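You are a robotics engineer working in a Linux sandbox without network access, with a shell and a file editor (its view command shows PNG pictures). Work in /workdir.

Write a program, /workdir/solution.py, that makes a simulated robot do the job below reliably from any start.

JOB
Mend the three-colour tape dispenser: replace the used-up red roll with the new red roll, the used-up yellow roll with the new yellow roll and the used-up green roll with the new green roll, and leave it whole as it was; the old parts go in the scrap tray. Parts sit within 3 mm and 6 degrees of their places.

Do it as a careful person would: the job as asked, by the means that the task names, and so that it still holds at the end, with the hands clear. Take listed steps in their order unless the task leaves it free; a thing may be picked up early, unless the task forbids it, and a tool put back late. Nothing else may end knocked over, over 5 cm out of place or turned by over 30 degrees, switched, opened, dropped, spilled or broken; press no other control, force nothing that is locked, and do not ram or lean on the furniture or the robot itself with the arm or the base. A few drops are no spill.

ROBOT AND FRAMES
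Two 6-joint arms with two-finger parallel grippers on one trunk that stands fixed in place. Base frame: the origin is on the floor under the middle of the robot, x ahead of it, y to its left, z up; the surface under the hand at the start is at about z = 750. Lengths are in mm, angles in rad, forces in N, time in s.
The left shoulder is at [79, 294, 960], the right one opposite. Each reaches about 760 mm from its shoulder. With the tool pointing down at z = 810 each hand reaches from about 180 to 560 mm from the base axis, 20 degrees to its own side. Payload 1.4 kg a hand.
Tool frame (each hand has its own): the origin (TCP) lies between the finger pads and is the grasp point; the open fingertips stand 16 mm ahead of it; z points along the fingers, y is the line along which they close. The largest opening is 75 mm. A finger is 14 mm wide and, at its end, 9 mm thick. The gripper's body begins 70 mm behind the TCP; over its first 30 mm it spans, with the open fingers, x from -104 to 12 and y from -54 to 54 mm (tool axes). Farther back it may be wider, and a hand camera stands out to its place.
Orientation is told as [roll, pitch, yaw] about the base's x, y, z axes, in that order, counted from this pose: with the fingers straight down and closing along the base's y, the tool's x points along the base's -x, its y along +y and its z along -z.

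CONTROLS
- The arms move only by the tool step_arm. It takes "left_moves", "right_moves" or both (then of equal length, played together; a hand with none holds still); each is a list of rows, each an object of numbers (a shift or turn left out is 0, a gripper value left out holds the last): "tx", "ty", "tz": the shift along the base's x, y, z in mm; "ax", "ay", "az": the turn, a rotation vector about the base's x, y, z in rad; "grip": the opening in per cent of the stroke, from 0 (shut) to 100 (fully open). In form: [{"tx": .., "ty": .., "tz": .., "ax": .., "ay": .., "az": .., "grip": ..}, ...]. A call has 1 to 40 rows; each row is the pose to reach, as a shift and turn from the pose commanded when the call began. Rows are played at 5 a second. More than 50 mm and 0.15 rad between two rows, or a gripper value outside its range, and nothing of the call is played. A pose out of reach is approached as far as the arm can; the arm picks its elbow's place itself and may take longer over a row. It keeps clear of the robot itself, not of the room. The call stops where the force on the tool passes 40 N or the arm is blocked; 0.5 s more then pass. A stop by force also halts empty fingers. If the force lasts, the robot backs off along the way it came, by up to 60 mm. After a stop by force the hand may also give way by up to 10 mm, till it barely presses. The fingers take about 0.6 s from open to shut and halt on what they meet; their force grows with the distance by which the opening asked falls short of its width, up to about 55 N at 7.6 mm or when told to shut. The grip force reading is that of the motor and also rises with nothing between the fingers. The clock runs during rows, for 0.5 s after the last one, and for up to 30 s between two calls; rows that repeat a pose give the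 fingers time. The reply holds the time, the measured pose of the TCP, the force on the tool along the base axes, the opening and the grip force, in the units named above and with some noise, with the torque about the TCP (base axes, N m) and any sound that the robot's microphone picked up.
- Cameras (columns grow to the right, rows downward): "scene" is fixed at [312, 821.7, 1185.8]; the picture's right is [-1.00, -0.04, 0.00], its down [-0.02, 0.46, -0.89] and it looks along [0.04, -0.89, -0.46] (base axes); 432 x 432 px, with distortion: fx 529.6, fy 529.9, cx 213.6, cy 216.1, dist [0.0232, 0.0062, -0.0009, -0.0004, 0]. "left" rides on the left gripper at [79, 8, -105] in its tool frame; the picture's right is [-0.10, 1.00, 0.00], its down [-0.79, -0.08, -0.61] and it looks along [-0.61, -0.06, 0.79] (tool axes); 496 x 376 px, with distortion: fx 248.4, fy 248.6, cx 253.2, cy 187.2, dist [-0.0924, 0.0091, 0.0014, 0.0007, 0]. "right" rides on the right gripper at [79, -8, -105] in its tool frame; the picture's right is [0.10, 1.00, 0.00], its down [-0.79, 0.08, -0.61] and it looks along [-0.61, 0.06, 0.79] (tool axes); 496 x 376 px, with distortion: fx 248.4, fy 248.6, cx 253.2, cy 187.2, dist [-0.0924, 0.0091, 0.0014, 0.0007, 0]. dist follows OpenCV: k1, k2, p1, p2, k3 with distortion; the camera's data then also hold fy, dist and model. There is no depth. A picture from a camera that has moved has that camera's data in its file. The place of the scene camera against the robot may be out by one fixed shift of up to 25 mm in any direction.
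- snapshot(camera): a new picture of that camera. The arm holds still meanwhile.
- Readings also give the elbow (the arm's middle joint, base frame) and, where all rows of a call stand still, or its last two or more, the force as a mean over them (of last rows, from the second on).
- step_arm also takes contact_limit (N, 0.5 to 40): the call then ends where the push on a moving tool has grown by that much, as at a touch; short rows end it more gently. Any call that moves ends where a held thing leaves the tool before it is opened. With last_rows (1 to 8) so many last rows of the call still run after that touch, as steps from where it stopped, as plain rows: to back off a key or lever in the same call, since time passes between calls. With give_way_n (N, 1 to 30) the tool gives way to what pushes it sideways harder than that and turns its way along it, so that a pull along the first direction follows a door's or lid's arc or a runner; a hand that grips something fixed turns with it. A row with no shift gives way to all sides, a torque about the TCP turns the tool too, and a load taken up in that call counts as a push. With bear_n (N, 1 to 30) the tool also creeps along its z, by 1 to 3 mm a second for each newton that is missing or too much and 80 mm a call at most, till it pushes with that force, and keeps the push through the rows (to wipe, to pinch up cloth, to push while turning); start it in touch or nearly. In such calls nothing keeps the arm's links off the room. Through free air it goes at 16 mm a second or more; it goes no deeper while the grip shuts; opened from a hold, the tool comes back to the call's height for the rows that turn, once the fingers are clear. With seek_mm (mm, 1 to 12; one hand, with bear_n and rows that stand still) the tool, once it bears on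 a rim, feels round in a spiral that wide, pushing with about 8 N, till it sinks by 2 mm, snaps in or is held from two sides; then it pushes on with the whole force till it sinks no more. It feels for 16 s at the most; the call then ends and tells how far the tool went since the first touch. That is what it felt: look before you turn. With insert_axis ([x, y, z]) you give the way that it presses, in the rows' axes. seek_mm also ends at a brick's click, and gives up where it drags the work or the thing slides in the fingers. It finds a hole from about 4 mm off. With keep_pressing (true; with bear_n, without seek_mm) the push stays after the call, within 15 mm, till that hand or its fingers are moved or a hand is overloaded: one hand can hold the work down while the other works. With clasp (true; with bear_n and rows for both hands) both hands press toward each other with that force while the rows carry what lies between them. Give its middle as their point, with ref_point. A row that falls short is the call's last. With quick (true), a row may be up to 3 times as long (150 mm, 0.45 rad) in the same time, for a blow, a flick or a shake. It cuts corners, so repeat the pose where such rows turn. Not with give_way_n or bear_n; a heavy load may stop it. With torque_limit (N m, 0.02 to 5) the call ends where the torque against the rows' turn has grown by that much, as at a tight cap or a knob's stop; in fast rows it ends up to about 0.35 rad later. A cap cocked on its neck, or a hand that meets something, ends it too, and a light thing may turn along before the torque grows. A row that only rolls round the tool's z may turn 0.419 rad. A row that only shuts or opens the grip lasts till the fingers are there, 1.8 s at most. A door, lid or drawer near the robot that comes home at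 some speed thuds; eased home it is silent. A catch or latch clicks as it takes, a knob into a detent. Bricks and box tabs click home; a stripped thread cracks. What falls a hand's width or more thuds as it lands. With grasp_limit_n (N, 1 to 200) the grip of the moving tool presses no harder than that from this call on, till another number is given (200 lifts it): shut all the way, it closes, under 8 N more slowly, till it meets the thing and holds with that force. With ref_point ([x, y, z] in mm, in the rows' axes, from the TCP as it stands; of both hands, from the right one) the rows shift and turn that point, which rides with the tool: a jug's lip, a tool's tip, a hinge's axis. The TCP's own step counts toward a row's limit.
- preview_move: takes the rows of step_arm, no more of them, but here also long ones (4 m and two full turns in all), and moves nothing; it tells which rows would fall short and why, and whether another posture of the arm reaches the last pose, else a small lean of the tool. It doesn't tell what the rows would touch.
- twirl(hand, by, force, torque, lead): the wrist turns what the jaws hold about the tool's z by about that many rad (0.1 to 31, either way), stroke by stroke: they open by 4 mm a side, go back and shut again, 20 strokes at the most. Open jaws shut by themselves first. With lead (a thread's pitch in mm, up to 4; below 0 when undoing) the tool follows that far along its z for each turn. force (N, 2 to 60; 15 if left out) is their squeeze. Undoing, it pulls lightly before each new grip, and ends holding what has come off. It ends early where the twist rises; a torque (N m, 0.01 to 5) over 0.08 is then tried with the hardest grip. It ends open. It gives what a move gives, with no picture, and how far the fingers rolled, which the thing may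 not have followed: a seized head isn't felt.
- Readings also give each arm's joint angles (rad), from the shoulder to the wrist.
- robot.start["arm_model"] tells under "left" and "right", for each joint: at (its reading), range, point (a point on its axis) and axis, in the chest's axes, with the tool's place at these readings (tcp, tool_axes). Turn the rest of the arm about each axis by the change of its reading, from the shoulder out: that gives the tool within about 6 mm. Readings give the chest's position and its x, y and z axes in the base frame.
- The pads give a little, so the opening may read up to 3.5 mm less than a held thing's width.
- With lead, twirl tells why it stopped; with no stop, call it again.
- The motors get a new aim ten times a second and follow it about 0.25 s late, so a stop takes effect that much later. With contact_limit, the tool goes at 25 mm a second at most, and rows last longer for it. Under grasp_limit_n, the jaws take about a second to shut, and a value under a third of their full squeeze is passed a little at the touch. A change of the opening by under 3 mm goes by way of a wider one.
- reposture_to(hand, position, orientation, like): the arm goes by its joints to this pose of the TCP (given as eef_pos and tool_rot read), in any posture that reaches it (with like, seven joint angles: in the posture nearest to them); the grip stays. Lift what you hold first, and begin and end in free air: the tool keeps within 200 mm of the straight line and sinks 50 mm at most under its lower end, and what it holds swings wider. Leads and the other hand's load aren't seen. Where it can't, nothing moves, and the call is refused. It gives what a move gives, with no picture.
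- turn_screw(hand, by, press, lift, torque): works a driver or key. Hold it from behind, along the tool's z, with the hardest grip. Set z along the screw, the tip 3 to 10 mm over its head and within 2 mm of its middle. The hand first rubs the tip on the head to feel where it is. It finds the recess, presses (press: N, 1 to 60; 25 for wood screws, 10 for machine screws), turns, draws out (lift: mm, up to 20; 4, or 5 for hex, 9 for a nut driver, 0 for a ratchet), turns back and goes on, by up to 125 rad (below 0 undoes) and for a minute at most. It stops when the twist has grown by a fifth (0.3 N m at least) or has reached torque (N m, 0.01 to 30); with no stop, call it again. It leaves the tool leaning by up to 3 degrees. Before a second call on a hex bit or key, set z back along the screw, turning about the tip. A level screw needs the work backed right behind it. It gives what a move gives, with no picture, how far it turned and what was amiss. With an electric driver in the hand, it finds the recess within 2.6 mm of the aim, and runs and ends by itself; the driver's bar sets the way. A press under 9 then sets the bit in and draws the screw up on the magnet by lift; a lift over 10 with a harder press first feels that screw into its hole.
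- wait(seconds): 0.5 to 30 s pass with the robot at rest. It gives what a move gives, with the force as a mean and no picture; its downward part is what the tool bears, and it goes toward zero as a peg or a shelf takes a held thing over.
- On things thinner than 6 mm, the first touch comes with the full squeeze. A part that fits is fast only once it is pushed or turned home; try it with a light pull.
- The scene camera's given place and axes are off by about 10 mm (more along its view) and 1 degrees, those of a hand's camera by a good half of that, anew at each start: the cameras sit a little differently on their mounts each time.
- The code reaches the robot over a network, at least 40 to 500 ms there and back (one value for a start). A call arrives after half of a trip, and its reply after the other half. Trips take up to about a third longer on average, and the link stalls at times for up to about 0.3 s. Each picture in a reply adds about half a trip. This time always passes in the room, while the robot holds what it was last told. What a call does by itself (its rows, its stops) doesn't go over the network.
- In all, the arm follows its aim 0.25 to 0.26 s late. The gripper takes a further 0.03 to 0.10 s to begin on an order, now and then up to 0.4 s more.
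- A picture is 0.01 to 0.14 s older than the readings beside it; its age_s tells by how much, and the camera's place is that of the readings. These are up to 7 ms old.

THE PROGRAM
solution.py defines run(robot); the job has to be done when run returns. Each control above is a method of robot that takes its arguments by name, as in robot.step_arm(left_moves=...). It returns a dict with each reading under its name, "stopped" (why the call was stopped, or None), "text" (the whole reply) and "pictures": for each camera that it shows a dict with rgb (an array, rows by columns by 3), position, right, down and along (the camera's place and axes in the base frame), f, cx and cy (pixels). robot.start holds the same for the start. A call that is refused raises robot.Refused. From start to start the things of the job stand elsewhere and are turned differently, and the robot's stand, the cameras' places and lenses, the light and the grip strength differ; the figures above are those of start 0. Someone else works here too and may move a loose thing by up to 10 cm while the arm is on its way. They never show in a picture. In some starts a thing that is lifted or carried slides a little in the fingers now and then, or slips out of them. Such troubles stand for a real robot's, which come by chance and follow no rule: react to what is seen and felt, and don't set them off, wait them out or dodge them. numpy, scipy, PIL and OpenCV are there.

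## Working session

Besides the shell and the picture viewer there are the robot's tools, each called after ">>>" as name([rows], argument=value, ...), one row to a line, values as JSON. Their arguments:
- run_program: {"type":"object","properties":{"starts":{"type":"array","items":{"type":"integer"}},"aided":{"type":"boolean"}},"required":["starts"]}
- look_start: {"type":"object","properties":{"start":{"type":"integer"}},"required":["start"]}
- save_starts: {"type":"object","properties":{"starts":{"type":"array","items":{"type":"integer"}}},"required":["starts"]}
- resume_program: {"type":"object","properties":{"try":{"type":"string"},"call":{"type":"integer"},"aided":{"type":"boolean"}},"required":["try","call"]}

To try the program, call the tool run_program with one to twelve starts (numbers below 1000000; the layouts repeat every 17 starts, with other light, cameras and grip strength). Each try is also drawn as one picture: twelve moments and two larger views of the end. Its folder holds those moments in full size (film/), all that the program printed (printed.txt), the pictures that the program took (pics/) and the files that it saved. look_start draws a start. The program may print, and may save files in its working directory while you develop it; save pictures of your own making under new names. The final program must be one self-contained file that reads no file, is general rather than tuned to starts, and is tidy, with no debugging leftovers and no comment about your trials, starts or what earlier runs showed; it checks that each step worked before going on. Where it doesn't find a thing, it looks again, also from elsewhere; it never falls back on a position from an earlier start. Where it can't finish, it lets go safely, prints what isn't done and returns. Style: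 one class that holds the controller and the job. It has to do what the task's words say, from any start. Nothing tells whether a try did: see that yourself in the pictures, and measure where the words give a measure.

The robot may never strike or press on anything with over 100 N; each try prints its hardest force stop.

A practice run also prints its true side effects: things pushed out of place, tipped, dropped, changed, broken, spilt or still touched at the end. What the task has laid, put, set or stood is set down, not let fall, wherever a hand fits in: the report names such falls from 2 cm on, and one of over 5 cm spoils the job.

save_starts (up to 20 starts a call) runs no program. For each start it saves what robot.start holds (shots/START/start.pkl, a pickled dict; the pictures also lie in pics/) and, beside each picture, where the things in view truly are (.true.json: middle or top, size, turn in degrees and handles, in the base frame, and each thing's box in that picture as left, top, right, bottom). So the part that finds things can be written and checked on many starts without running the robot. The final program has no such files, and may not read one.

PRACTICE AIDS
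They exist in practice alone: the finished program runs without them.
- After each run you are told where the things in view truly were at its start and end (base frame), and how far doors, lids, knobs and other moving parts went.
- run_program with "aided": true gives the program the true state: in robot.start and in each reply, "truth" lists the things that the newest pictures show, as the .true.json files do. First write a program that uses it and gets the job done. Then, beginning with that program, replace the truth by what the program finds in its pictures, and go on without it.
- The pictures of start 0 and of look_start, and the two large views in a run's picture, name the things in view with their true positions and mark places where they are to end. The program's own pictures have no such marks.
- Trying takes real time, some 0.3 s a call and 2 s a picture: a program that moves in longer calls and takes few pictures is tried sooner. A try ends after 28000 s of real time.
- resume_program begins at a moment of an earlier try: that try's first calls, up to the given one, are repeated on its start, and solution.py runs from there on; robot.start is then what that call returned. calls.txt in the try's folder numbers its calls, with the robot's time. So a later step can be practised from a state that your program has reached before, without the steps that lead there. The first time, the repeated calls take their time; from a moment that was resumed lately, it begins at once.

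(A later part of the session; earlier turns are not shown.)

```bash
cd /workdir && cat src/e_robot.py
```

```text
# ------------------------------------------------------------------------------------ the robot

REACH_MARGIN = 0.1
SAFE_HEIGHT = TABLE + 105
DOWN = np.diag([-1.0, 1.0, -1.0])
BACK = np.array([-0.42, 0.0, -0.91])
TERM_DOUBT = np.radians([2, 2, 2, 2, 2, 2, 0, 0.3, 0.4, 2, 2, 2, 0, 0, 0, 0.4, 0.4, 0.4])
STANDS_OUT = PIN - HALF
SPARE = 14
HOVER = 48
TRIES = 7
CORE_GRIPS = [in_hand(tilt, along, 9) for tilt, along in
              ((113, -1), (-67, -1), (119, 0), (-74, 1), (125, 2), (106, -2), (-61, -2), (-55, -4))]
ROLL_GRIPS = [in_hand(tilt, along, 9 if tilt > 0 else 10.5) for tilt, along in
              ((113, -1.5), (-67, 0.5), (119, -0.5), (-74, 3), (125, 1.5), (106, -3.5))]
DRUM_GRIPS = [in_hand(tilt, -6, 10) for tilt in (113, -67, 124, -77, 103, -56, 131, -49)]
TOP_GRIPS = [in_hand(tilt, 0, 12) for tilt in (15, 9, 24, 0, 31, -9, 38, -18)]
COLLAR_GRIPS = [in_hand(tilt, HALF, 16.7 + 0.135 * abs(tilt)) for tilt in (24, 17, 31, 9, 38, 0, -9)]
SPINDLE_GRIPS = [shift(Z * -5) @ grip for grip in COLLAR_GRIPS]
PUSH_GRIPS = [in_hand(tilt, SPINDLE, 16) for tilt in (17, 24, 9, 0)]
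ALL_AXES = [apply(spin(Z, heading) @ spin(Y, tilt), Z)
            for tilt, count in ((0, 1), (28, 10), (58, 12), (87, 20), (122, 12), (157, 10), (180, 1))
            for heading in np.arange(count) * 360 / count]
ROLLED = np.array([spin(X, degrees) for degrees in range(0, 360, 5)])
IN_THE_AIR = np.array([shift((x, y, TABLE + 155)) @ spin(Z, heading) @ spin(Y, -rise)
                       for x in (330, 400) for y in (-130, -50, 30, 110)
                       for heading in range(0, 360, 15) for rise in (20, 40, 60)])


class Trouble(Exception):
    """A step did not go as it should."""


class Mender:
    """Both arms, what they know of the desk, and the job."""

    def __init__(self, robot):
        self.robot, start = robot, robot.start
        chest = pose(np.transpose(start["chest axes"]), start["chest position"])
        self.hands = [Record(name=name, arm=make_arm(start["arm_model"][name], chest), held=None,
                             lead=np.zeros(6), camera=nominal_camera(name), terms=slice(18 * k, 18 * k + 18))
                      for k, name in enumerate(SIDE)]
        self.left, self.right = self.hands
        self.left.other, self.right.other = self.right, self.left
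        # The keeper works at the bay; the helper draws, threads and pushes the spindle.
        self.keeper, self.helper = self.hands
        self.read(start)
        for hand in self.hands:
            hand.mount = inverse(hand.read) @ make_view(start["pictures"][hand.name]).camera
        # The joint errors of both arms and the dispenser's x, y and heading, with their covariance.
        self.belief = np.zeros(39)
        self.doubt = np.diag(np.r_[TERM_DOUBT, TERM_DOUBT, 50, 50, 0.3] ** 2)
        self.dispenser = self.tray = None
        self.cores = {c: make_thing(f"used-up {c} roll", c, CORE, 12, 0) for c in COLOURS}
        self.rolls = {c: make_thing(f"new {c} roll", c, ROLL, 18, None) for c in COLOURS}
        self.spindles = {c: make_thing(f"spindle of the {c} roll", c, DRUM, 22, 0) for c in COLOURS}
        self.things = [*self.cores.values(), *self.rolls.values(), *self.spindles.values()]
        self.bays = dict(self.cores)
        # By the desk's cells: how surely bare it is, where close views show edges, where fingers met something.
        self.bare, self.edges, self.bumps = np.zeros((3, *CELLS.shape[:2]))
        self.sounds, self.caught = "", 0

    # ---------------------------------------------------------------------------- moving

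    def read(self, reply):
        for hand in self.hands:
            rotation = Rotation.from_euler("xyz", reply[hand.name + "_tool_rot"]).as_matrix() @ DOWN
            hand.read = pose(rotation, reply[hand.name + "_eef_pos"])
            hand.q, hand.width = solve(hand.arm, hand.read), reply[hand.name + "_gripper_width"]

    def errors(self, hand, q):
        return joint_errors(self.belief[hand.terms], joint_loads(hand.arm, q))

    def tool(self, hand, q=None):
        """Where the tool truly is at these joint readings, as far as is known."""
        q = hand.q if q is None else q
        return forward(hand.arm, q + self.errors(hand, q))[0]

    def joints_for(self, hand, T):
        """The joint readings at which the tool truly has this pose, and their margin."""
        true = solve(hand.arm, T)
        q = true - self.errors(hand, true - self.errors(hand, true))
        return np.clip(q, *hand.arm.range.T), min(margin(hand.arm, true), margin(hand.arm, q))

    def reaches(self, hand, T, rise=0):
        """Whether the hand can have this pose and rise straight from it, clear of the trunk."""
        for height in np.linspace(0, rise, 3 if rise else 1):
            q, room = self.joints_for(hand, shift(Z * height) @ T)
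            if room < REACH_MARGIN or not self.clear_of_trunk(hand, q):
                return False
        return True

    def clear_of_trunk(self, hand, q):
        return all(clearance(apply(T, hand_points()), TRUNK) > room
                   for T, room in ((forward(hand.arm, q)[0], 13), (self.tool(hand, q), 3)))

    def send(self, hand, path, opening=None, **options):
        """Play poses, given as they are to be read, as rows."""
        base, count = hand.read, int(np.ceil(len(path) / np.ceil(len(path) / 20)))
        for first in range(0, len(path), count):
            rows = [dict(zip(("tx", "ty", "tz", "ax", "ay", "az"), difference(T, base).tolist()))
                    for T in path[first:first + count]]
            if opening is not None:
                rows[0]["grip"] = float(min(100, 100 * opening / STROKE))
            try:
                reply = self.robot.step_arm(**{hand.name + "_moves": rows}, **options)
            except self.robot.Refused as reason:
                raise Trouble(f"a move of the {hand.name} arm was refused: {reason}") from reason
            self.read(reply)
            heard = str(reply.get("heard", ""))
            self.sounds += heard
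            if hand.held and "pop" in heard:
                hand.held.fast = False
            if reply["stopped"]:
                hand.lead = np.zeros(6)
                raise Trouble(f"the {hand.name} arm stopped: {reply['stopped']}")
            base = path[first:first + count][-1]
        if "out of reach" not in reply["text"]:
            hand.lead = hand.lead + difference(base, hand.read)

    def ease(self, hand):
        """Take back what the command has run ahead of a hand that something held up."""
        lead = norm(hand.lead[:3])
        if lead > 11:
            backs = np.linspace(0, hand.lead * (5 / lead - 1), int(max(lead / 20, norm(hand.lead[3:]) / 0.1)) + 2)
            self.send(hand, [pose(turn(back[3:]) @ hand.read[:3, :3], hand.read[:3, 3] + back[:3]) for back in backs[1:]])

    def line(self, hand, T, step=15, opening=None):
        """Move straight to a true pose."""
        goal = forward(hand.arm, self.joints_for(hand, T)[0])[0]
        distance, turning = apart(hand.read, goal)
        count = int(max(distance / step, turning / 0.1)) + 1
        self.send(hand, [blend(hand.read, goal, (k + 1) / count) for k in range(count)], opening)

    def settle(self, hand, T, within=1.0, tries=4):
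        """Work off what the joints' friction leaves of the way; tell whether that succeeded."""
        share, before = 1.0, np.zeros(3)
        for _ in range(tries):
            miss = difference(T, self.tool(hand))[:3]
            if norm(miss) < within:
                break
            share, before = share / 2 if miss @ before < 0 else share, miss
            self.line(hand, blend(self.tool(hand), T, share), 3)
        return apart(self.tool(hand), T)[0] < within + 2

    def approach(self, hand, T, gaps, way=Z):
        """Come toward a pose from one side, mending the course at each gap and never going back."""
        for gap in gaps:
            left = (self.tool(hand)[:3, 3] - T[:3, 3]) @ way
            self.line(hand, shift(way * min(gap, left)) @ T, 4 + max(gap, 0) / 5)

    def lower_into(self, hand, T, gaps, mouth):
        """Lower a held thing gently into an opening; it must get nearer than `mouth` to its place."""
        self.approach(hand, T, gaps)
        if self.tool(hand)[2, 3] - T[2, 3] > mouth:
            self.approach(hand, T, gaps[-1:])
        self.caught = self.caught + 1 if self.tool(hand)[2, 3] - T[2, 3] > mouth else 0
        if self.caught:
            raise Trouble(f"the {hand.held.name} is caught on an edge")

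    def aside(self):
        """How far to aim off the middle of an opening after the thing was caught on its edge."""
        return (0, -1.5, 1.5)[self.caught % 3]

    def withdraw(self, hand, way=Z, distance=50):
        self.ease(hand)
        self.line(hand, shift(way * distance) @ self.tool(hand), 10)

    def lowest(self, hand, T):
        return min(apply(T, hand_points())[:, 2].min(), apply(T, Z * 15)[2] - (30 if hand.held else 0))

    def joint_path(self, hand, stops):
        """Joint readings from stop to stop, near enough to each other for rows."""
        path = []
        for a, b in zip(stops, stops[1:]):
            poses = [forward(hand.arm, q)[0] for q in np.linspace(a, b, 13)]
            steps = np.array([apart(A, B) for A, B in zip(poses, poses[1:])])
            path += list(np.linspace(a, b, int(12 * (steps / (32 if hand.held else 42, 0.13)).max()) + 2)[1:])
        return path

    def travel(self, hand, T, opening=None):
        """Go to a pose by the joints, above everything on the desk."""
        now = self.tool(hand)
        if norm(now[:2, 3] - T[:2, 3]) < 25 and apart(now, T)[1] < 0.6:
            return self.line(hand, T, 25, opening)
        goal, room = self.joints_for(hand, T)
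        if room < 0:
            raise Trouble(f"a place is out of the {hand.name} arm's reach")
        for extra in (0, 25, 50, 80, 120):
            stops = []
            for end, q in ((now, hand.q), (T, goal)):
                rise = max(0, SAFE_HEIGHT - self.lowest(hand, end)) + extra
                outward = (end[:3, 3] - hand.arm.points[0]) * (1, 1, 0)
                way = Z + unit(outward) * np.interp(norm(outward), (230, 280, 460, 540), (0.4, 0, 0, -0.5))
                stops.append(self.joints_for(hand, shift(way * rise) @ end)[0] if rise else q)
            way = [(q, self.tool(hand, q)) for q in np.linspace(*stops, 16)]
            walled = [in_side_walls(apply(P, hand_points()), now, T).sum() for _, P in way]
            gaps = [hands_apart(P, STROKE, self.tool(hand.other), hand.other.width) for _, P in way]
            if max(walled) <= max(walled[0], walled[-1]) and min(gaps) >= min(gaps[0], gaps[-1], 25) and all(
                    self.lowest(hand, P) > SAFE_HEIGHT - 12 and self.clear_of_trunk(hand, q) for q, P in way):
                break
        path = self.joint_path(hand, [hand.q, *stops, goal])
        self.send(hand, [forward(hand.arm, q)[0] for q in path], opening)
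        if not self.settle(hand, T, 12, 2):
            raise Trouble(f"the {hand.name} hand did not get where it should")
        hand.lead = np.zeros(6)

    def park(self, hand):
        side = SIDE[hand.name]
        T = shift((300, 400 * side, 990)) @ spin(Z, 20 * side) @ pose(DOWN) @ spin(Y, -10)
        if apart(self.tool(hand), T)[0] > 30:
            self.travel(hand, T)

    def open(self, hand, opening):
        self.ease(hand)
        hand.held = None
        self.send(hand, [hand.read], opening)

    def shut(self, hand, force, width):
        """Grip gently, and tell by the opening whether the fingers hold something of this width."""
        self.send(hand, [hand.read], 0, grasp_limit_n=force)
        return -3.5 < hand.width - width < 0.6

    def take(self, hand, thing, place):
        """Note that the hand holds a thing which was at this place."""
        hand.held, hand.gripped, hand.meetings = thing, hand.width, 0
        hand.holds = self.between_pads(inverse(self.tool(hand)) @ place, True)
        thing.place, thing.done = None, False
        if self.bays[thing.colour] is thing:
            self.bays[thing.colour] = None

    @staticmethod
    def between_pads(T, centred=False):
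        """The nearest pose that the pads allow to a round thing, with its y along the tool's."""
        axis = T[:3, 0] * (1, 0, 1)
        return axis_pose(T[:3, 3] * (1, not centred, 1), axis, np.cross(axis, Y))
```

```bash
cd /workdir && cat src/f_see.py
```

```text
    # ---------------------------------------------------------------------------- seeing

    def view_from(self, hand, picture):
        view = make_view(picture)
        view.hand, view.width = hand, hand.width
        view.q = solve(hand.arm, view.camera @ inverse(hand.mount))
        view.other = (hand.other.q, hand.other.width)
        return self.placed(view)

    def placed(self, view):
        """Give a hand's view its true place, and the hands that block it."""
        hand = view.hand
        view.camera = self.tool(hand, view.q) @ hand.camera
        other = inverse(view.camera) @ self.tool(hand.other, view.other[0])
        view.solids = (moved(inverse(hand.camera), hand_solids(view.width, 1.0)[:3])
                       + moved(other, hand_solids(view.other[1], 1.5)) + moved(inverse(view.camera), TRUNK[:1]))
        return view

    def snap(self, hand):
        return self.view_from(hand, self.robot.snapshot(camera=hand.name)["pictures"][hand.name])

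    def look(self, hand):
        """Take a picture; measure what the hand holds, and learn the arm's errors where possible."""
        view = self.snap(hand)
        hand.q, hand.read, hand.lead = view.q, forward(hand.arm, view.q)[0], np.zeros(6)
        blocked = []
        if hand.held:
            self.measure_held(hand, view)
            blocked = moved(inverse(hand.camera) @ hand.holds, solids_of(hand.held))
        view.solids += blocked
        view.dispenser = self.dispenser is not None and self.spot_dispenser(view, self.dispenser)
        if view.dispenser:
            self.learn(view, view.dispenser)
            self.placed(view).solids += blocked + moved(view.dispenser.T, DISPENSER_SOLIDS)
            self.dispenser = view.camera @ view.dispenser.T
        return view

    def measure_held(self, hand, view):
        """See how a thing lies between the pads; it may have slid or swung, or its spindle may have."""
        thing, fits = hand.held, []
        for swing in (0, -15, 15, -30, 30):
            guess = inverse(hand.camera) @ shift(Z * 10) @ spin(Y, swing) @ shift(Z * -10) @ hand.holds
            fits.append(fit(view, model_of(thing), guess, 12 if swing else 8, 0.15))
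            if fits[0].score > 0.7:
                break
        found = self.with_spindle(view, thing, max(fits, key=lambda f: f.score + 0.15 * (f is fits[0])))
        if found.score > 0.55:
            hand.holds = self.between_pads(hand.camera @ found.T)
            if found.spindle is None and from_nose(hand.holds):
                hand.holds = hand.holds @ spin(Y, 180)
            self.note_spindle(thing, found.spindle, self.tool(hand))
        elif hand.width < hand.gripped - 6:
            raise Trouble(f"the {thing.name} has left the {hand.name} hand")

    def spindle_states(self, thing, between=()):
        """How the spindle may lie in a thing: at home, pushed out, or not at all."""
        spindle, core = self.spindles[thing.colour], self.cores[thing.colour]
        lost = thing.radius == ROLL and core.spindle is None and spindle.place is None and not self.holder(spindle)
        if thing.radius == DRUM or thing.spindle is None and not lost:
            return [thing.spindle]
        return [0, *between, STANDS_OUT, None]

    def with_spindle(self, view, thing, found):
        """The fit of a thing with its spindle as the view shows it; a change has to show clearly."""
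        fits = []
        for spindle in self.spindle_states(thing, (3, 6, 10)):
            model = round_model(thing.colour, thing.radius, spindle)
            other = found if spindle == thing.spindle else fit(view, model, found.T, 8, 0.15)
            other.place, other.spindle = view.camera @ other.T, spindle
            other.paint, _ = paint_match(view, thing.colour, parts_of(thing.radius, spindle), other.T)
            fits.append(other)
        fits = [f for f in fits if (f.spindle is None) == (thing.spindle is None) or f.paint > found.paint + 0.07]
        return max(fits, key=lambda f: agreement(f) + 0.12 * (f is found))

    def note_spindle(self, thing, spindle, place):
        before, thing.spindle, thing.fast = thing.spindle, spindle, thing.fast and spindle == 0
        if spindle is None and before is not None:
            self.spindles[thing.colour].hint = place[:3, 3]
            raise Trouble(f"the spindle has fallen out of the {thing.name}")
        if spindle is not None and before is None:
            raise Trouble(f"the spindle is in the {thing.name} after all")

    def measure(self, view, model, guess, slack, play, keep=3):
        found = fit(view, model, inverse(view.camera) @ guess, slack, play, keep)
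        found.place = view.camera @ found.T
        return found

    def best(self, view, model, guesses, slack, play, score, count):
        """The best of the fits from several guesses, if it is good enough."""
        fits = [self.measure(view, model, guess, slack, play, 2) for guess in guesses]
        return max((f for f in fits if f.score > score and f.count > count),
                   key=lambda f: f.score * f.count, default=None)

    def dispenser_model(self, _eye):
        filled = [moved(shift(X * BAY[colour]), solids_of(thing)) for colour, thing in self.bays.items() if thing]
        return DISPENSER_EDGES, sum(filled, DISPENSER_SOLIDS)

    def spot_dispenser(self, view, expected=None):
        found = None
        if expected is not None:
            found = self.best(view, self.dispenser_model, [expected], 10, 0.05, 0.66, 120)
        return found or self.best(view, self.dispenser_model, dispenser_guesses(view), 15, 0.08, 0.66, 200)

    def spot_tray(self, view):
        return self.best(view, tray_model, tray_guesses(view), 20, 0.06, 0.7, 45)

    def strange(self, view, thing, places):
        """The places that the view cannot owe to the dispenser's labels or to other known things."""
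        if thing.radius == DRUM:
            known = [(self.place_of(other)[:3, 3], 26) for other in self.things
                     if other is not thing and other.spindle is not None and self.place_of(other) is not None]
        else:
            known = [(apply(self.bay(thing.colour), label), 6) for label in LABELS]
            twin = (self.cores if thing.radius == ROLL else self.rolls)[thing.colour]
            known += [] if self.place_of(twin) is None else [(self.place_of(twin)[:3, 3], twin.radius)]
        eye = view.camera[:3, 3]
        return [place for place in places
                if all(norm(np.cross(at - eye, unit(place - eye))) > radius for at, radius in known)]

    def spot(self, view, thing, near, axes=ALL_AXES):
        """Find a thing however it has come to rest, with its spindle at home, pushed out or lost."""
        places = sorted(self.strange(view, thing, patches(view, thing)), key=lambda place: norm(place - near))
        eye, back, fits = view.camera[:3, 3], inverse(view.camera), []
        for place, spindle in product(places[:4], self.spindle_states(thing)):
            parts, model = parts_of(thing.radius, spindle), round_model(thing.colour, thing.radius, spindle)
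            starts = []
            for axis, floor in product(axes, (TABLE, TABLE + 14, TABLE + AXLE_HEIGHT)):
                at = eye + (place - eye) * (floor + resting_height(parts, axis) - eye[2]) / (place[2] - eye[2])
                on_ring = thing.radius == DRUM and floor == TABLE + 14 and any(
                    other.place is not None and norm(other.place[:2, 3] - at[:2]) < ROLL for other in self.rolls.values())
                if on_ring or self.on_dispenser(at, 10 if floor > TABLE else -10) == (floor > TABLE):
                    if spindle is not None or axis[2] >= 0:
                        starts += sweep(view, model, back @ axis_pose(at, axis, X + Y / 3), 14, 1, rough=True)
            for start in sorted(starts, key=lambda start: -start.score)[:6]:
                found = track(view, model, start.T, 8, 0.25 if len(axes) > 1 else 0.05)
                found.paint, found.shown = paint_match(view, thing.colour, parts, found.T)
                found.place, found.spindle = view.camera @ found.T, spindle
                fits.append(found)
        self.fits = fits
        return max((f for f in fits if agreement(f) > 0.42 and f.paint > 0.7 and f.shown > 0.6),
                   key=lambda f: f.score * f.count * f.paint ** 4, default=None)

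    def on_dispenser(self, points, border=0):
        return (np.abs(apply(inverse(self.dispenser), points)[..., :2] - (0, 23)) < np.add((89, 77), border)).all(-1)

    def learn(self, view, found):
        """Update the joint errors from a sight of the dispenser, which stands level on the desk."""
        hand, loads = view.hand, joint_loads(view.hand.arm, view.q)
        moved_since = np.diag(np.r_[np.zeros(36), 60, 60, 0.4] ** 2)
        for doubt in (self.doubt, self.doubt + moved_since):
            belief = self.belief
            for _ in range(3):
                tool, points, axes = forward(hand.arm, view.q + joint_errors(belief[hand.terms], loads))
                seen = tool @ hand.camera @ found.T
                stands = pose(turn(Z * belief[38]), (*belief[36:38], TABLE + AXLE_HEIGHT))
                miss = difference(seen, stands)
                J = np.r_[np.cross(axes, seen[:3, 3] - points).T, axes.T]
                H = np.zeros((6, 39))
                H[:, hand.terms] = np.c_[J, J * loads, J * np.tanh(loads / 0.1)]
                H[[0, 1, 5], [36, 37, 38]] = -1
                axes = np.kron(np.eye(2), (tool @ hand.camera)[:3, :3])
                S = (H @ doubt @ H.T + 4 * axes @ found.spread @ axes.T + J @ J.T * 0.0015 ** 2
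                     + np.diag(np.repeat([0.5, 0.003], 3) ** 2))
                surprise = H @ (belief - self.belief) - miss
                gain = doubt @ H.T @ np.linalg.inv(S)
                belief = self.belief + gain @ surprise
            if surprise @ np.linalg.solve(S, surprise) < 40:
                self.belief, self.doubt = belief, doubt - gain @ S @ gain.T
                return

    def viewpoints(self, hand, target, distances):
        """Poses of a hand, high above the desk, from which its camera sees a point over the fingers."""
        heading = target - hand.arm.points[0]
        for yaw, lean, side in sorted(lattice((90, 45), (25, 25), (20, 20)).tolist(), key=norm):
            for distance in distances:
                T = (spin(Z, np.degrees(np.arctan2(heading[1], heading[0])) + yaw) @ pose(DOWN)
                     @ spin(X, side) @ spin(Y, -lean - 5))
                T = shift(target - apply(T @ hand.camera, unit([0, -0.3, 1]) * distance)) @ T
                far_aside = in_side_walls(apply(T, hand_points())).any()
                crowded = norm(T[:2, 3] - self.tool(hand.other)[:2, 3]) < 260
                if self.lowest(hand, T) > SAFE_HEIGHT and not (far_aside or crowded) and self.reaches(hand, T):
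                    yield T

    def look_around(self, point):
        """Views from above, first of a point and then ever farther from it; then all from elsewhere."""
        targets = sorted(lattice((130, 130), (420, 210), (0, 1)) + (400, 0, TABLE), key=lambda p: norm(p - point))
        for skip in (0, 12):
            for target in [np.r_[point[:2], TABLE]] + targets:
                for hand in sorted(self.hands, key=lambda h: norm(h.arm.points[0] - target) + 150 * bool(h.held)):
                    self.park(hand.other)
                    poses = list(islice(self.viewpoints(hand, target, (270, 340)), skip + 1))
                    if poses:
                        self.travel(hand, poses[-1])
                        yield self.look(hand)
                        break

    def locate(self, view, thing):
        """Look for a resting thing where it was; tell whether the view shows it."""
        expected, upright = thing.place, thing.place[2, 0] > 0.99
        if upright:
            expected = axis_pose(expected[:3, 3], Z, expected[:3, 2])
        thing.hint = expected[:3, 3]
        found = self.with_spindle(view, thing, self.measure(view, model_of(thing), expected, 16, 0.03 if upright else 0.15))
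        if agreement(found) < 0.55:
            other = self.spot(view, thing, thing.hint)
            found = other if other and agreement(other) > agreement(found) + 0.05 else found
        if agreement(found) < (0.4 if thing.radius == DRUM else 0.24):
            return False
        self.note_place(view, thing, found, expected[:3, 2])
        return True

    def note_place(self, view, thing, found, up=Z + X / 9):
        """Note where a thing rests, and what has become of its spindle."""
        axis = found.place[:3, 0] * (-1 if found.spindle is None and found.place[2, 0] < -0.5 else 1)
        thing.place = axis_pose(found.place[:3, 3], axis, up)
        if thing.radius == DRUM:
            thing.place = at_rest(view.camera[:3, 3], thing.place, TABLE + TRAY.floor * self.in_tray(thing))
        self.note_spindle(thing, found.spindle, thing.place)
        if thing.radius > DRUM and thing.fast and self.in_bay(thing.colour, thing.place):
            self.bays[thing.colour], thing.place = thing, None

    def search(self, thing):
        """Find a thing whose place is not known. A doubtful sight counts only when no better one comes."""
        sights, roll, thing.sought = [], self.rolls[thing.colour], thing.sought + 1
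        for count, view in enumerate(self.look_around(thing.hint) if thing.missed < 2 else ()):
            self.note_bare(view)
            if thing.radius == DRUM and roll.place is not None and count < 3:
                found = self.spot(view, roll, roll.place[:3, 3])
                if found and found.spindle is not None and agreement(found) > 0.5:
                    self.note_place(view, roll, found)
            found = self.spot(view, thing, thing.hint)
            if found and (thing.radius > DRUM or agreement(found) > 0.57):
                sights.append((-agreement(found), (view, found)))
            if sights and agreement(cheapest(sights)[1]) > 0.66 - 0.05 * count / thing.sought:
                break
        if not sights:
            thing.missed += 1
            raise Trouble(f"the {thing.name} is nowhere to be seen")
        view, found = cheapest(sights)
        self.note_place(view, thing, found)

    def find_tray(self):
        for view in self.look_around(self.left.arm.points[0] + X * 330 if self.tray is None else self.tray[:3, 3]):
            found = self.spot_tray(view)
            if found:
                return self.note_tray(view, found)
        raise Trouble("the scrap tray is nowhere to be seen")

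    def follow_tray(self, view):
        found = self.measure(view, tray_model, self.tray, 20, 0.03)
        if found.score > 0.6:
            return self.note_tray(view, found)
        self.find_tray()
        raise Trouble("the scrap tray was not where it had been")

    def note_tray(self, view, found):
        """Note where the scrap tray is, and what lies in it."""
        before, along = self.tray, found.place[:3, 0] * (1, 1, 0)
        self.tray = axis_pose(found.place[:3, 3], along if before is None or along @ before[:3, 0] > 0 else -along, Z)
        self.tray[2, 3] = (self.tray[2, 3] + TABLE) / 2
        for core in self.cores.values():
            if core.done:
                core.place = self.tray @ inverse(before) @ core.place
                found = self.measure(view, model_of(core), core.place, 16, 0.15)
                if found.score > 0.62 and found.count > 30:
                    core.place = found.place

    def calibrate(self, hand, views):
        """Look at the dispenser from unlike postures, to place the camera and learn the joints' errors."""
        middle = apply(self.dispenser, (0, 23, 0))
        choices = [(T, self.joints_for(hand, T)[0]) for T in self.viewpoints(hand, middle, (230, 320))]
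        for _ in range(min(4, len(choices))):
            T, _ = max(choices, key=lambda c: min(norm((c[1] - v.q) * (2, 2, 1, 1, 1, 0.5)) for v in views))
            self.travel(hand, T)
            views.append(self.snap(hand))
        self.park(hand)
        views.append(self.snap(hand))
        fits = []
        for view in views:
            view.solids = []
            fits.append(fit(view, finger_model(view.width), inverse(hand.camera), 14, 0.008))
        fits = sorted(fits, key=lambda f: -f.score * f.count)[:3]
        hand.camera = inverse(blend(blend(fits[0].T, fits[1].T, 0.5), fits[-1].T, 1 / 3))
        for view in views:
            found = self.spot_dispenser(self.placed(view), self.dispenser)
            if found:
                self.learn(view, found)
                self.dispenser = self.placed(view).camera @ found.T

    def note_bare(self, view):
        seen, bare = bare_cells(view)
        self.bare = np.clip(self.bare + 4.0 * bare - seen, -4, 8)

    def note_edges(self, view, thing):
        """Note what a close view shows beside a thing, where fingers might land."""
        view.solids = view.solids + moved(inverse(view.camera) @ thing.place, solids_of(thing))
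        seen, sharp = sharp_cells(view)
        seen &= cells_near(thing.place[:3, 3], 70)
        self.edges[seen] = sharp[seen]

    def survey(self):
        """Find the dispenser, calibrate both arms on it, and note what else the views show."""
        pictures = self.robot.start["pictures"]
        views = {hand.name: [self.view_from(hand, pictures[hand.name])] for hand in self.hands}
        first = chain(views["right"], views["left"], [make_view(pictures["scene"])], self.look_around(X * 400))
        found = next(filter(None, map(self.spot_dispenser, first)), None)
        if not found:
            raise Trouble("the dispenser is nowhere to be seen")
        self.dispenser = found.place
        self.belief[36:] = *found.place[:2, 3], np.arctan2(found.place[1, 0], found.place[0, 0])
        self.park(self.left)
        for hand in (self.right, self.left):
            self.calibrate(hand, views[hand.name])
        views = [self.placed(view) for view in views["left"] + views["right"]]

        def surest(fits):
            found = max(filter(None, fits), key=lambda f: f.score ** 2 * f.count / f.T[2, 3], default=None)
            return found and found.place
        tray = surest(self.spot_tray(view) for view in views)
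        self.tray = None if tray is None else axis_pose((*tray[:2, 3], TABLE), tray[:3, 0] * (1, 1, 0), Z)
        for roll in self.rolls.values():
            roll.place = surest(self.spot(view, roll, roll.hint, [Z]) for view in views)
        for view in views:
            self.note_bare(view)
```

```bash
cd /workdir && cat src/g_plan.py
```

```text
    # ---------------------------------------------------------------------------- planning

    def bay(self, colour):
        return self.dispenser @ shift(X * BAY[colour])

    def in_bay(self, colour, place):
        """Whether both pins lie in the slots, the right way round and within 3 mm along them.
        Toward the collar's side the wall itself stops the roll well within that."""
        local = inverse(self.bay(colour)) @ place
        return -3 < local[0, 3] < 5 and norm(local[1:3, 3]) < 3.2 and angle(local[:3, 0], X) < 6

    def place_of(self, thing):
        return self.bay(thing.colour) if self.bays[thing.colour] is thing else thing.place

    def holder(self, thing):
        return next((hand for hand in self.hands if hand.held is thing), None)

    def relief(self, but=None):
        """How high things other than the dispenser may stand on each cell of the desk."""
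        heights = np.where(self.bare > 0, 0.0, 35.0)
        cells = np.dstack([CELLS, np.full(heights.shape, TABLE)])
        heights[self.on_dispenser(cells, 11)] = 12
        if self.tray is not None:
            beyond = (np.abs(apply(inverse(self.tray), cells)[..., :2]) - TRAY.half).max(2)
            heights[beyond < 10] = TRAY.rim
            heights[beyond < -10] = 0
        if but and but.place is not None:
            heights[cells_near(but.place[:3, 3], max(but.radius, 20) + 11)] = 0
            heights[(bridged(self.edges) | (self.bumps > 0)) & ~cells_near(but.place[:3, 3], but.radius + 1)] = 35
        for thing in self.things:
            if thing.place is not None and thing is not but:
                heights[cells_near(thing.place[:3, 3], max(thing.radius, 20) + 6)] = 2 * (thing.place[2, 3] - TABLE) + 4
        return np.maximum(heights, 1.5 * cv2.GaussianBlur(heights, (0, 0), 3))

    @staticmethod
    def crowding(T, width, heights):
        """How much of a hand that closes on this width dips into what may stand on the desk."""
        points = apply(T, np.r_[hand_points(width + SPARE), hand_points(width)])
        below = heights[cell_of(points)]
        return np.maximum(0, TABLE + below + 4 - points[:, 2])[below > 1].sum() / 5

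    def plan(self, hand, place, grips, width, heights):
        """The reachable tool pose, with one of these grips on a round thing at this place, that
        keeps the hand clearest of all around it and the arm most at ease; None if there is none."""
        outline, walls = hand_points(width + SPARE), moved(self.dispenser, DISPENSER_SOLIDS)
        floor, options = min(TABLE + TRAY.floor, place[2, 3] - max(HALF, width / 2 * norm(place[:2, 0]))), []
        surroundings = place[:3, 3] + lattice((40, 20), (0, 1), (0, 1))
        for rank, grip in enumerate(grips):
            poses = place @ ROLLED[::1 if from_side(grip) else 3] @ inverse(grip)
            for T, q, raised in zip(poses, solve(hand.arm, poses), solve(hand.arm, shift(Z * HOVER) @ poses)):
                if T[2, 2] > -0.6 or abs(T[2, 1]) > 0.5 or margin(hand.arm, q) < REACH_MARGIN:
                    continue
                points = apply(T, outline)
                room = clearance(points, walls)
                if room > -1.5 and points[:, 2].min() > floor + 1:
                    eye = apply(T, hand.camera[:3, 3]) + Z * HOVER
                    hidden = (entry(surroundings - eye, moved(shift(-eye), TRUNK)[0]) < 1).mean()
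                    strain = (15 * abs(q[5]) + np.interp(min(q[2], raised[2]), (0.4, 0.8, 1.1), (260, 36, 0))
                              + 200 * max(0, 0.3 - margin(hand.arm, q)))
                    cost = (self.crowding(T, width, heights) + strain + 12 * rank + 25 * max(0, 5 - room)
                            + 150 * abs(T[2, 1]) + 4 * max(0, 25 - clearance(points, TRUNK)) + 300 * hidden
                            + 12 * in_side_walls(points, place).sum())
                    options.append(Record(T=T, grip=grip, width=width, room=room, cost=cost))
        options.sort(key=lambda option: option.cost)
        return next((option for option in options if self.reaches(hand, option.T, 45)), None)

    def plan_pick(self, hand, thing, grips):
        return self.plan(hand, self.place_of(thing), grips, 2 * max(thing.radius, COLLAR), self.relief(thing))

    def plan_thread(self, roll, grips):
        return self.plan(self.helper, roll.place @ shift(X * STANDS_OUT), grips, 2 * COLLAR, self.relief(roll))

    def plan_seat(self, roll, grips):
        return self.plan(self.keeper, self.bay(roll.colour), grips, 2 * ROLL, self.relief())

    @staticmethod
    def good_grips(planner, roll, grips):
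        """The grips with which a later step is about as easy as it can be, the best first."""
        plans = [plan for plan in (planner(roll, [grip]) for grip in grips) if plan]
        costs = [plan.cost + 2 * rank for rank, plan in enumerate(plans)]
        return [plans[k].grip for k in np.argsort(costs) if costs[k] < min(costs) + 40]

    def share_work(self, roll):
        """Choose which hand is to work at a roll's bay; it had best reach the scrap tray too."""
        costs = []
        for self.keeper, self.helper in (self.hands, self.hands[::-1]):
            seat = self.plan_seat(roll, ROLL_GRIPS)
            thread = roll.place is not None and self.plan_thread(roll, COLLAR_GRIPS)
            far = self.tray is None or norm(self.tray[:2, 3] - self.keeper.arm.points[0][:2]) > 610
            costs.append((seat.cost if seat else 999) + (min(thread.cost, 60) if thread else 60)
                         + (0 if self.keeper is self.porter() else 110 if far else 25))
        self.keeper, self.helper = self.hands if costs[0] <= costs[1] else self.hands[::-1]

    def porter(self, core=None):
        """The hand that holds a used-up roll if it reaches the scrap tray, or else the one by the tray."""
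        holder = core and self.holder(core)
        if holder and self.tray is not None and self.scrap_spot(holder) is not None:
            return holder
        return self.left if self.tray is None or self.tray[1, 3] > -30 else self.right

    @staticmethod
    def rests(hand, point, headings):
        """The poses in which what a hand holds can be set down on a point."""
        radius, steep = hand.held.radius, abs(hand.holds[2, 0])
        lying = [shift(point + Z * (radius + (radius == DRUM))) @ spin(Z, heading) for heading in headings]
        standing = [axis_pose(point + Z * (PIN if radius == DRUM else HALF), Z, X)]
        if from_nose(hand.holds):
            standing = [shift(point + Z * (PIN - 1)) @ spin(Z, heading) @ spin(Y, 66) for heading in headings]
        return lying * int(steep < 0.85) + standing * int(steep > 0.5)

    def scrap_spot(self, hand):
        """A free place in the scrap tray for what a hand holds, in the tray's frame; None if there is none."""
        heights, options = self.relief(), []
        others = [core.place[:2, 3] for core in self.cores.values() if core.place is not None]
        for point in lattice((52, 26), (26, 26), (0, 1)) + Z * TRAY.floor:
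            room = min([norm(apply(self.tray, point)[:2] - other) for other in others], default=99)
            for place in self.rests(hand, point, range(0, 360, 45)) if room > 36 else ():
                plan = self.plan(hand, self.tray @ place, [hand.holds], 2 * CORE, heights)
                if plan:
                    options.append((plan.cost - min(room, 70) - 0.3 * abs(point[0]), place))
        return cheapest(options)

    def bare_places(self, hands, radius):
        """Points of the desk with free room round them and near these hands, the best first."""
        room = cv2.distanceTransform(np.uint8(self.relief() < 15), cv2.DIST_L2, 5) * CELL
        room[self.on_dispenser(np.dstack([CELLS, np.full(room.shape, TABLE)]), radius + 15)] = 0
        stretch = np.max([np.linalg.norm(CELLS - hand.arm.points[0][:2], axis=2) for hand in hands], 0)
        merit = np.minimum(room, 65) - 0.25 * np.maximum(stretch - 450, 0) - 0.5 * np.maximum(310 - CELLS[..., 0], 0)
        merit[(room < radius + 8) | (CELLS[..., 0] < 240) | (np.abs(CELLS[..., 1]) > 340)] = -np.inf
        if self.tray is not None:
            merit[cells_near(self.tray[:3, 3], 100)] = -np.inf
        while merit.max() > -np.inf:
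            point = np.r_[CELLS[np.unravel_index(merit.argmax(), merit.shape)], TABLE]
            merit[cells_near(point, 30)] = -np.inf
            yield point

    def free_spot(self, hand):
        """A bare place for what a hand holds; if it can be, where the hand that will need it can take it."""
        thing, heights = hand.held, self.relief()
        user = (self.keeper, self.side_grips(thing)[:2]) if from_side(hand.holds) else (self.helper, TOP_GRIPS[:3])
        if from_nose(hand.holds):
            user = self.keeper, self.side_grips(thing)
        if thing.radius == CORE and thing.spindle is None:
            user = self.porter(), user[1]
        for grips in ([(hand, [hand.holds]), user], [(hand, [hand.holds])]):
            options = []
            for rank, point in enumerate(islice(self.bare_places([h for h, _ in grips], thing.radius), 15)):
                for place in self.rests(hand, point, range(0, 360, 30)):
                    plans = [self.plan(h, place, choice, 2 * thing.radius, heights) for h, choice in grips]
                    if all(plans):
                        options.append((sum(plan.cost for plan in plans) + 10 * rank, place))
                if options and min(cost for cost, _ in options) < 50 + 20 * rank:
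                    break
            if options:
                return cheapest(options)
        raise Trouble(f"there is no free place for the {thing.name}")

    @staticmethod
    def side_grips(thing):
        return {DRUM: DRUM_GRIPS, CORE: CORE_GRIPS, ROLL: ROLL_GRIPS}[thing.radius]

    @staticmethod
    def end_grips(thing):
        return SPINDLE_GRIPS if thing.radius == DRUM else TOP_GRIPS

    @staticmethod
    def odd_grips(thing):
        """Grips that are good only for getting a thing out of an awkward place."""
        sides = [in_hand(tilt, -6 * (thing.radius == DRUM), 10) for tilt in (90, -90, 77, -103, 67, -113, 54, -126)]
        return sides + [shift(Z * 6 * (thing.radius == DRUM)) @ grip @ spin(Y, 180) for grip in TOP_GRIPS]

    def meeting(self, holder, grips, width):
        """Where in the air to hold a thing, and the other hand's pose in that thing's frame for one
        of these grips, with the fingers of both hands between each other. None if they don't fit,
        or if that has been tried twice with this hold."""
        if holder.meetings > 1:
            return None
        taker, own, pairs = holder.other, inverse(holder.holds), {}
        for rank, grip in enumerate(grips):
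            for T in ROLLED @ inverse(grip):
                if abs(T[:3, 1] @ own[:3, 1]) < 0.5:
                    room = min(hands_apart(own, holder.width, T, width + spare) for spare in (0, SPARE))
                    kind = (np.cross(T[:3, 1], own[:3, 1])[0] > 0, grip[0, 0] > 0)
                    if room > 0.8 and min(room, 6) - rank > pairs.get(kind, [-np.inf])[0]:
                        pairs[kind] = min(room, 6) - rank, T
        now = self.tool(holder) @ holder.holds
        upward = -1 if from_nose(holder.holds) else 1
        places = np.r_[(IN_THE_AIR[:, None] @ spin(Z, 90 - 90 * upward) @ ROLLED[::3]).reshape(-1, 4, 4), [now]]
        over_tray = self.tray is not None and cells_near(self.tray[:3, 3], 80)
        heights = cv2.blur(np.maximum(self.relief(), TRAY.rim * over_tray), (25, 25))[cell_of(places[:, :3, 3])]
        corners, options = np.concatenate(hand_parts(STROKE)), []
        for room, T in pairs.values():
            poses = [(holder, places @ own), (taker, places @ T), (taker, places @ T @ shift(BACK * 80))]
            ease = np.min([margin(hand.arm, solve(hand.arm, P)) for hand, P in poses], 0)
            low = np.min([(P[:, 2, :3] @ corners.T).min(1) + P[:, 2, 3] for _, P in poses], 0)
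            spread = sum(SIDE[hand.name] * (P[:, 1, :3] @ hand.arm.wrist + P[:, 1, 3]) for hand, P in poses[:2])
            merit = (100 * np.minimum(ease, 0.5) + 0.15 * np.minimum(spread, 200) + 8 * room - 0.5 * heights
                     - 10 * (poses[0][1][:, 2, 2] + poses[1][1][:, 2, 2]) + 3 * (places[:, :3, :3] * now[:3, :3]).sum((1, 2)))
            merit[-1] += 20
            merit -= 50 * holder.meetings * (np.abs(places - now)[:, :3, 3].max(1) < 40)
            merit[(ease < REACH_MARGIN) | (low < SAFE_HEIGHT) | (spread < 60) | (upward * places[:, 2, 0] < 0.2)] = -np.inf
            options += [(merit[k], places[k], T) for k in np.argsort(-merit)[:20] if merit[k] > -np.inf]
        plans = []
        for merit, place, T in options:
            if self.reaches(holder, place @ own) and all(
                    self.reaches(taker, place @ T @ shift(BACK * gap)) for gap in (0, 80)):
                read = [forward(hand.arm, self.joints_for(hand, place @ P)[0])[0] for hand, P in ((holder, own), (taker, T))]
                plans.append(Record(place=place, T=T, merit=merit + 6 * min(0, bodies_apart(*read) - 2)))
        return max(plans, key=lambda plan: plan.merit, default=None)
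```

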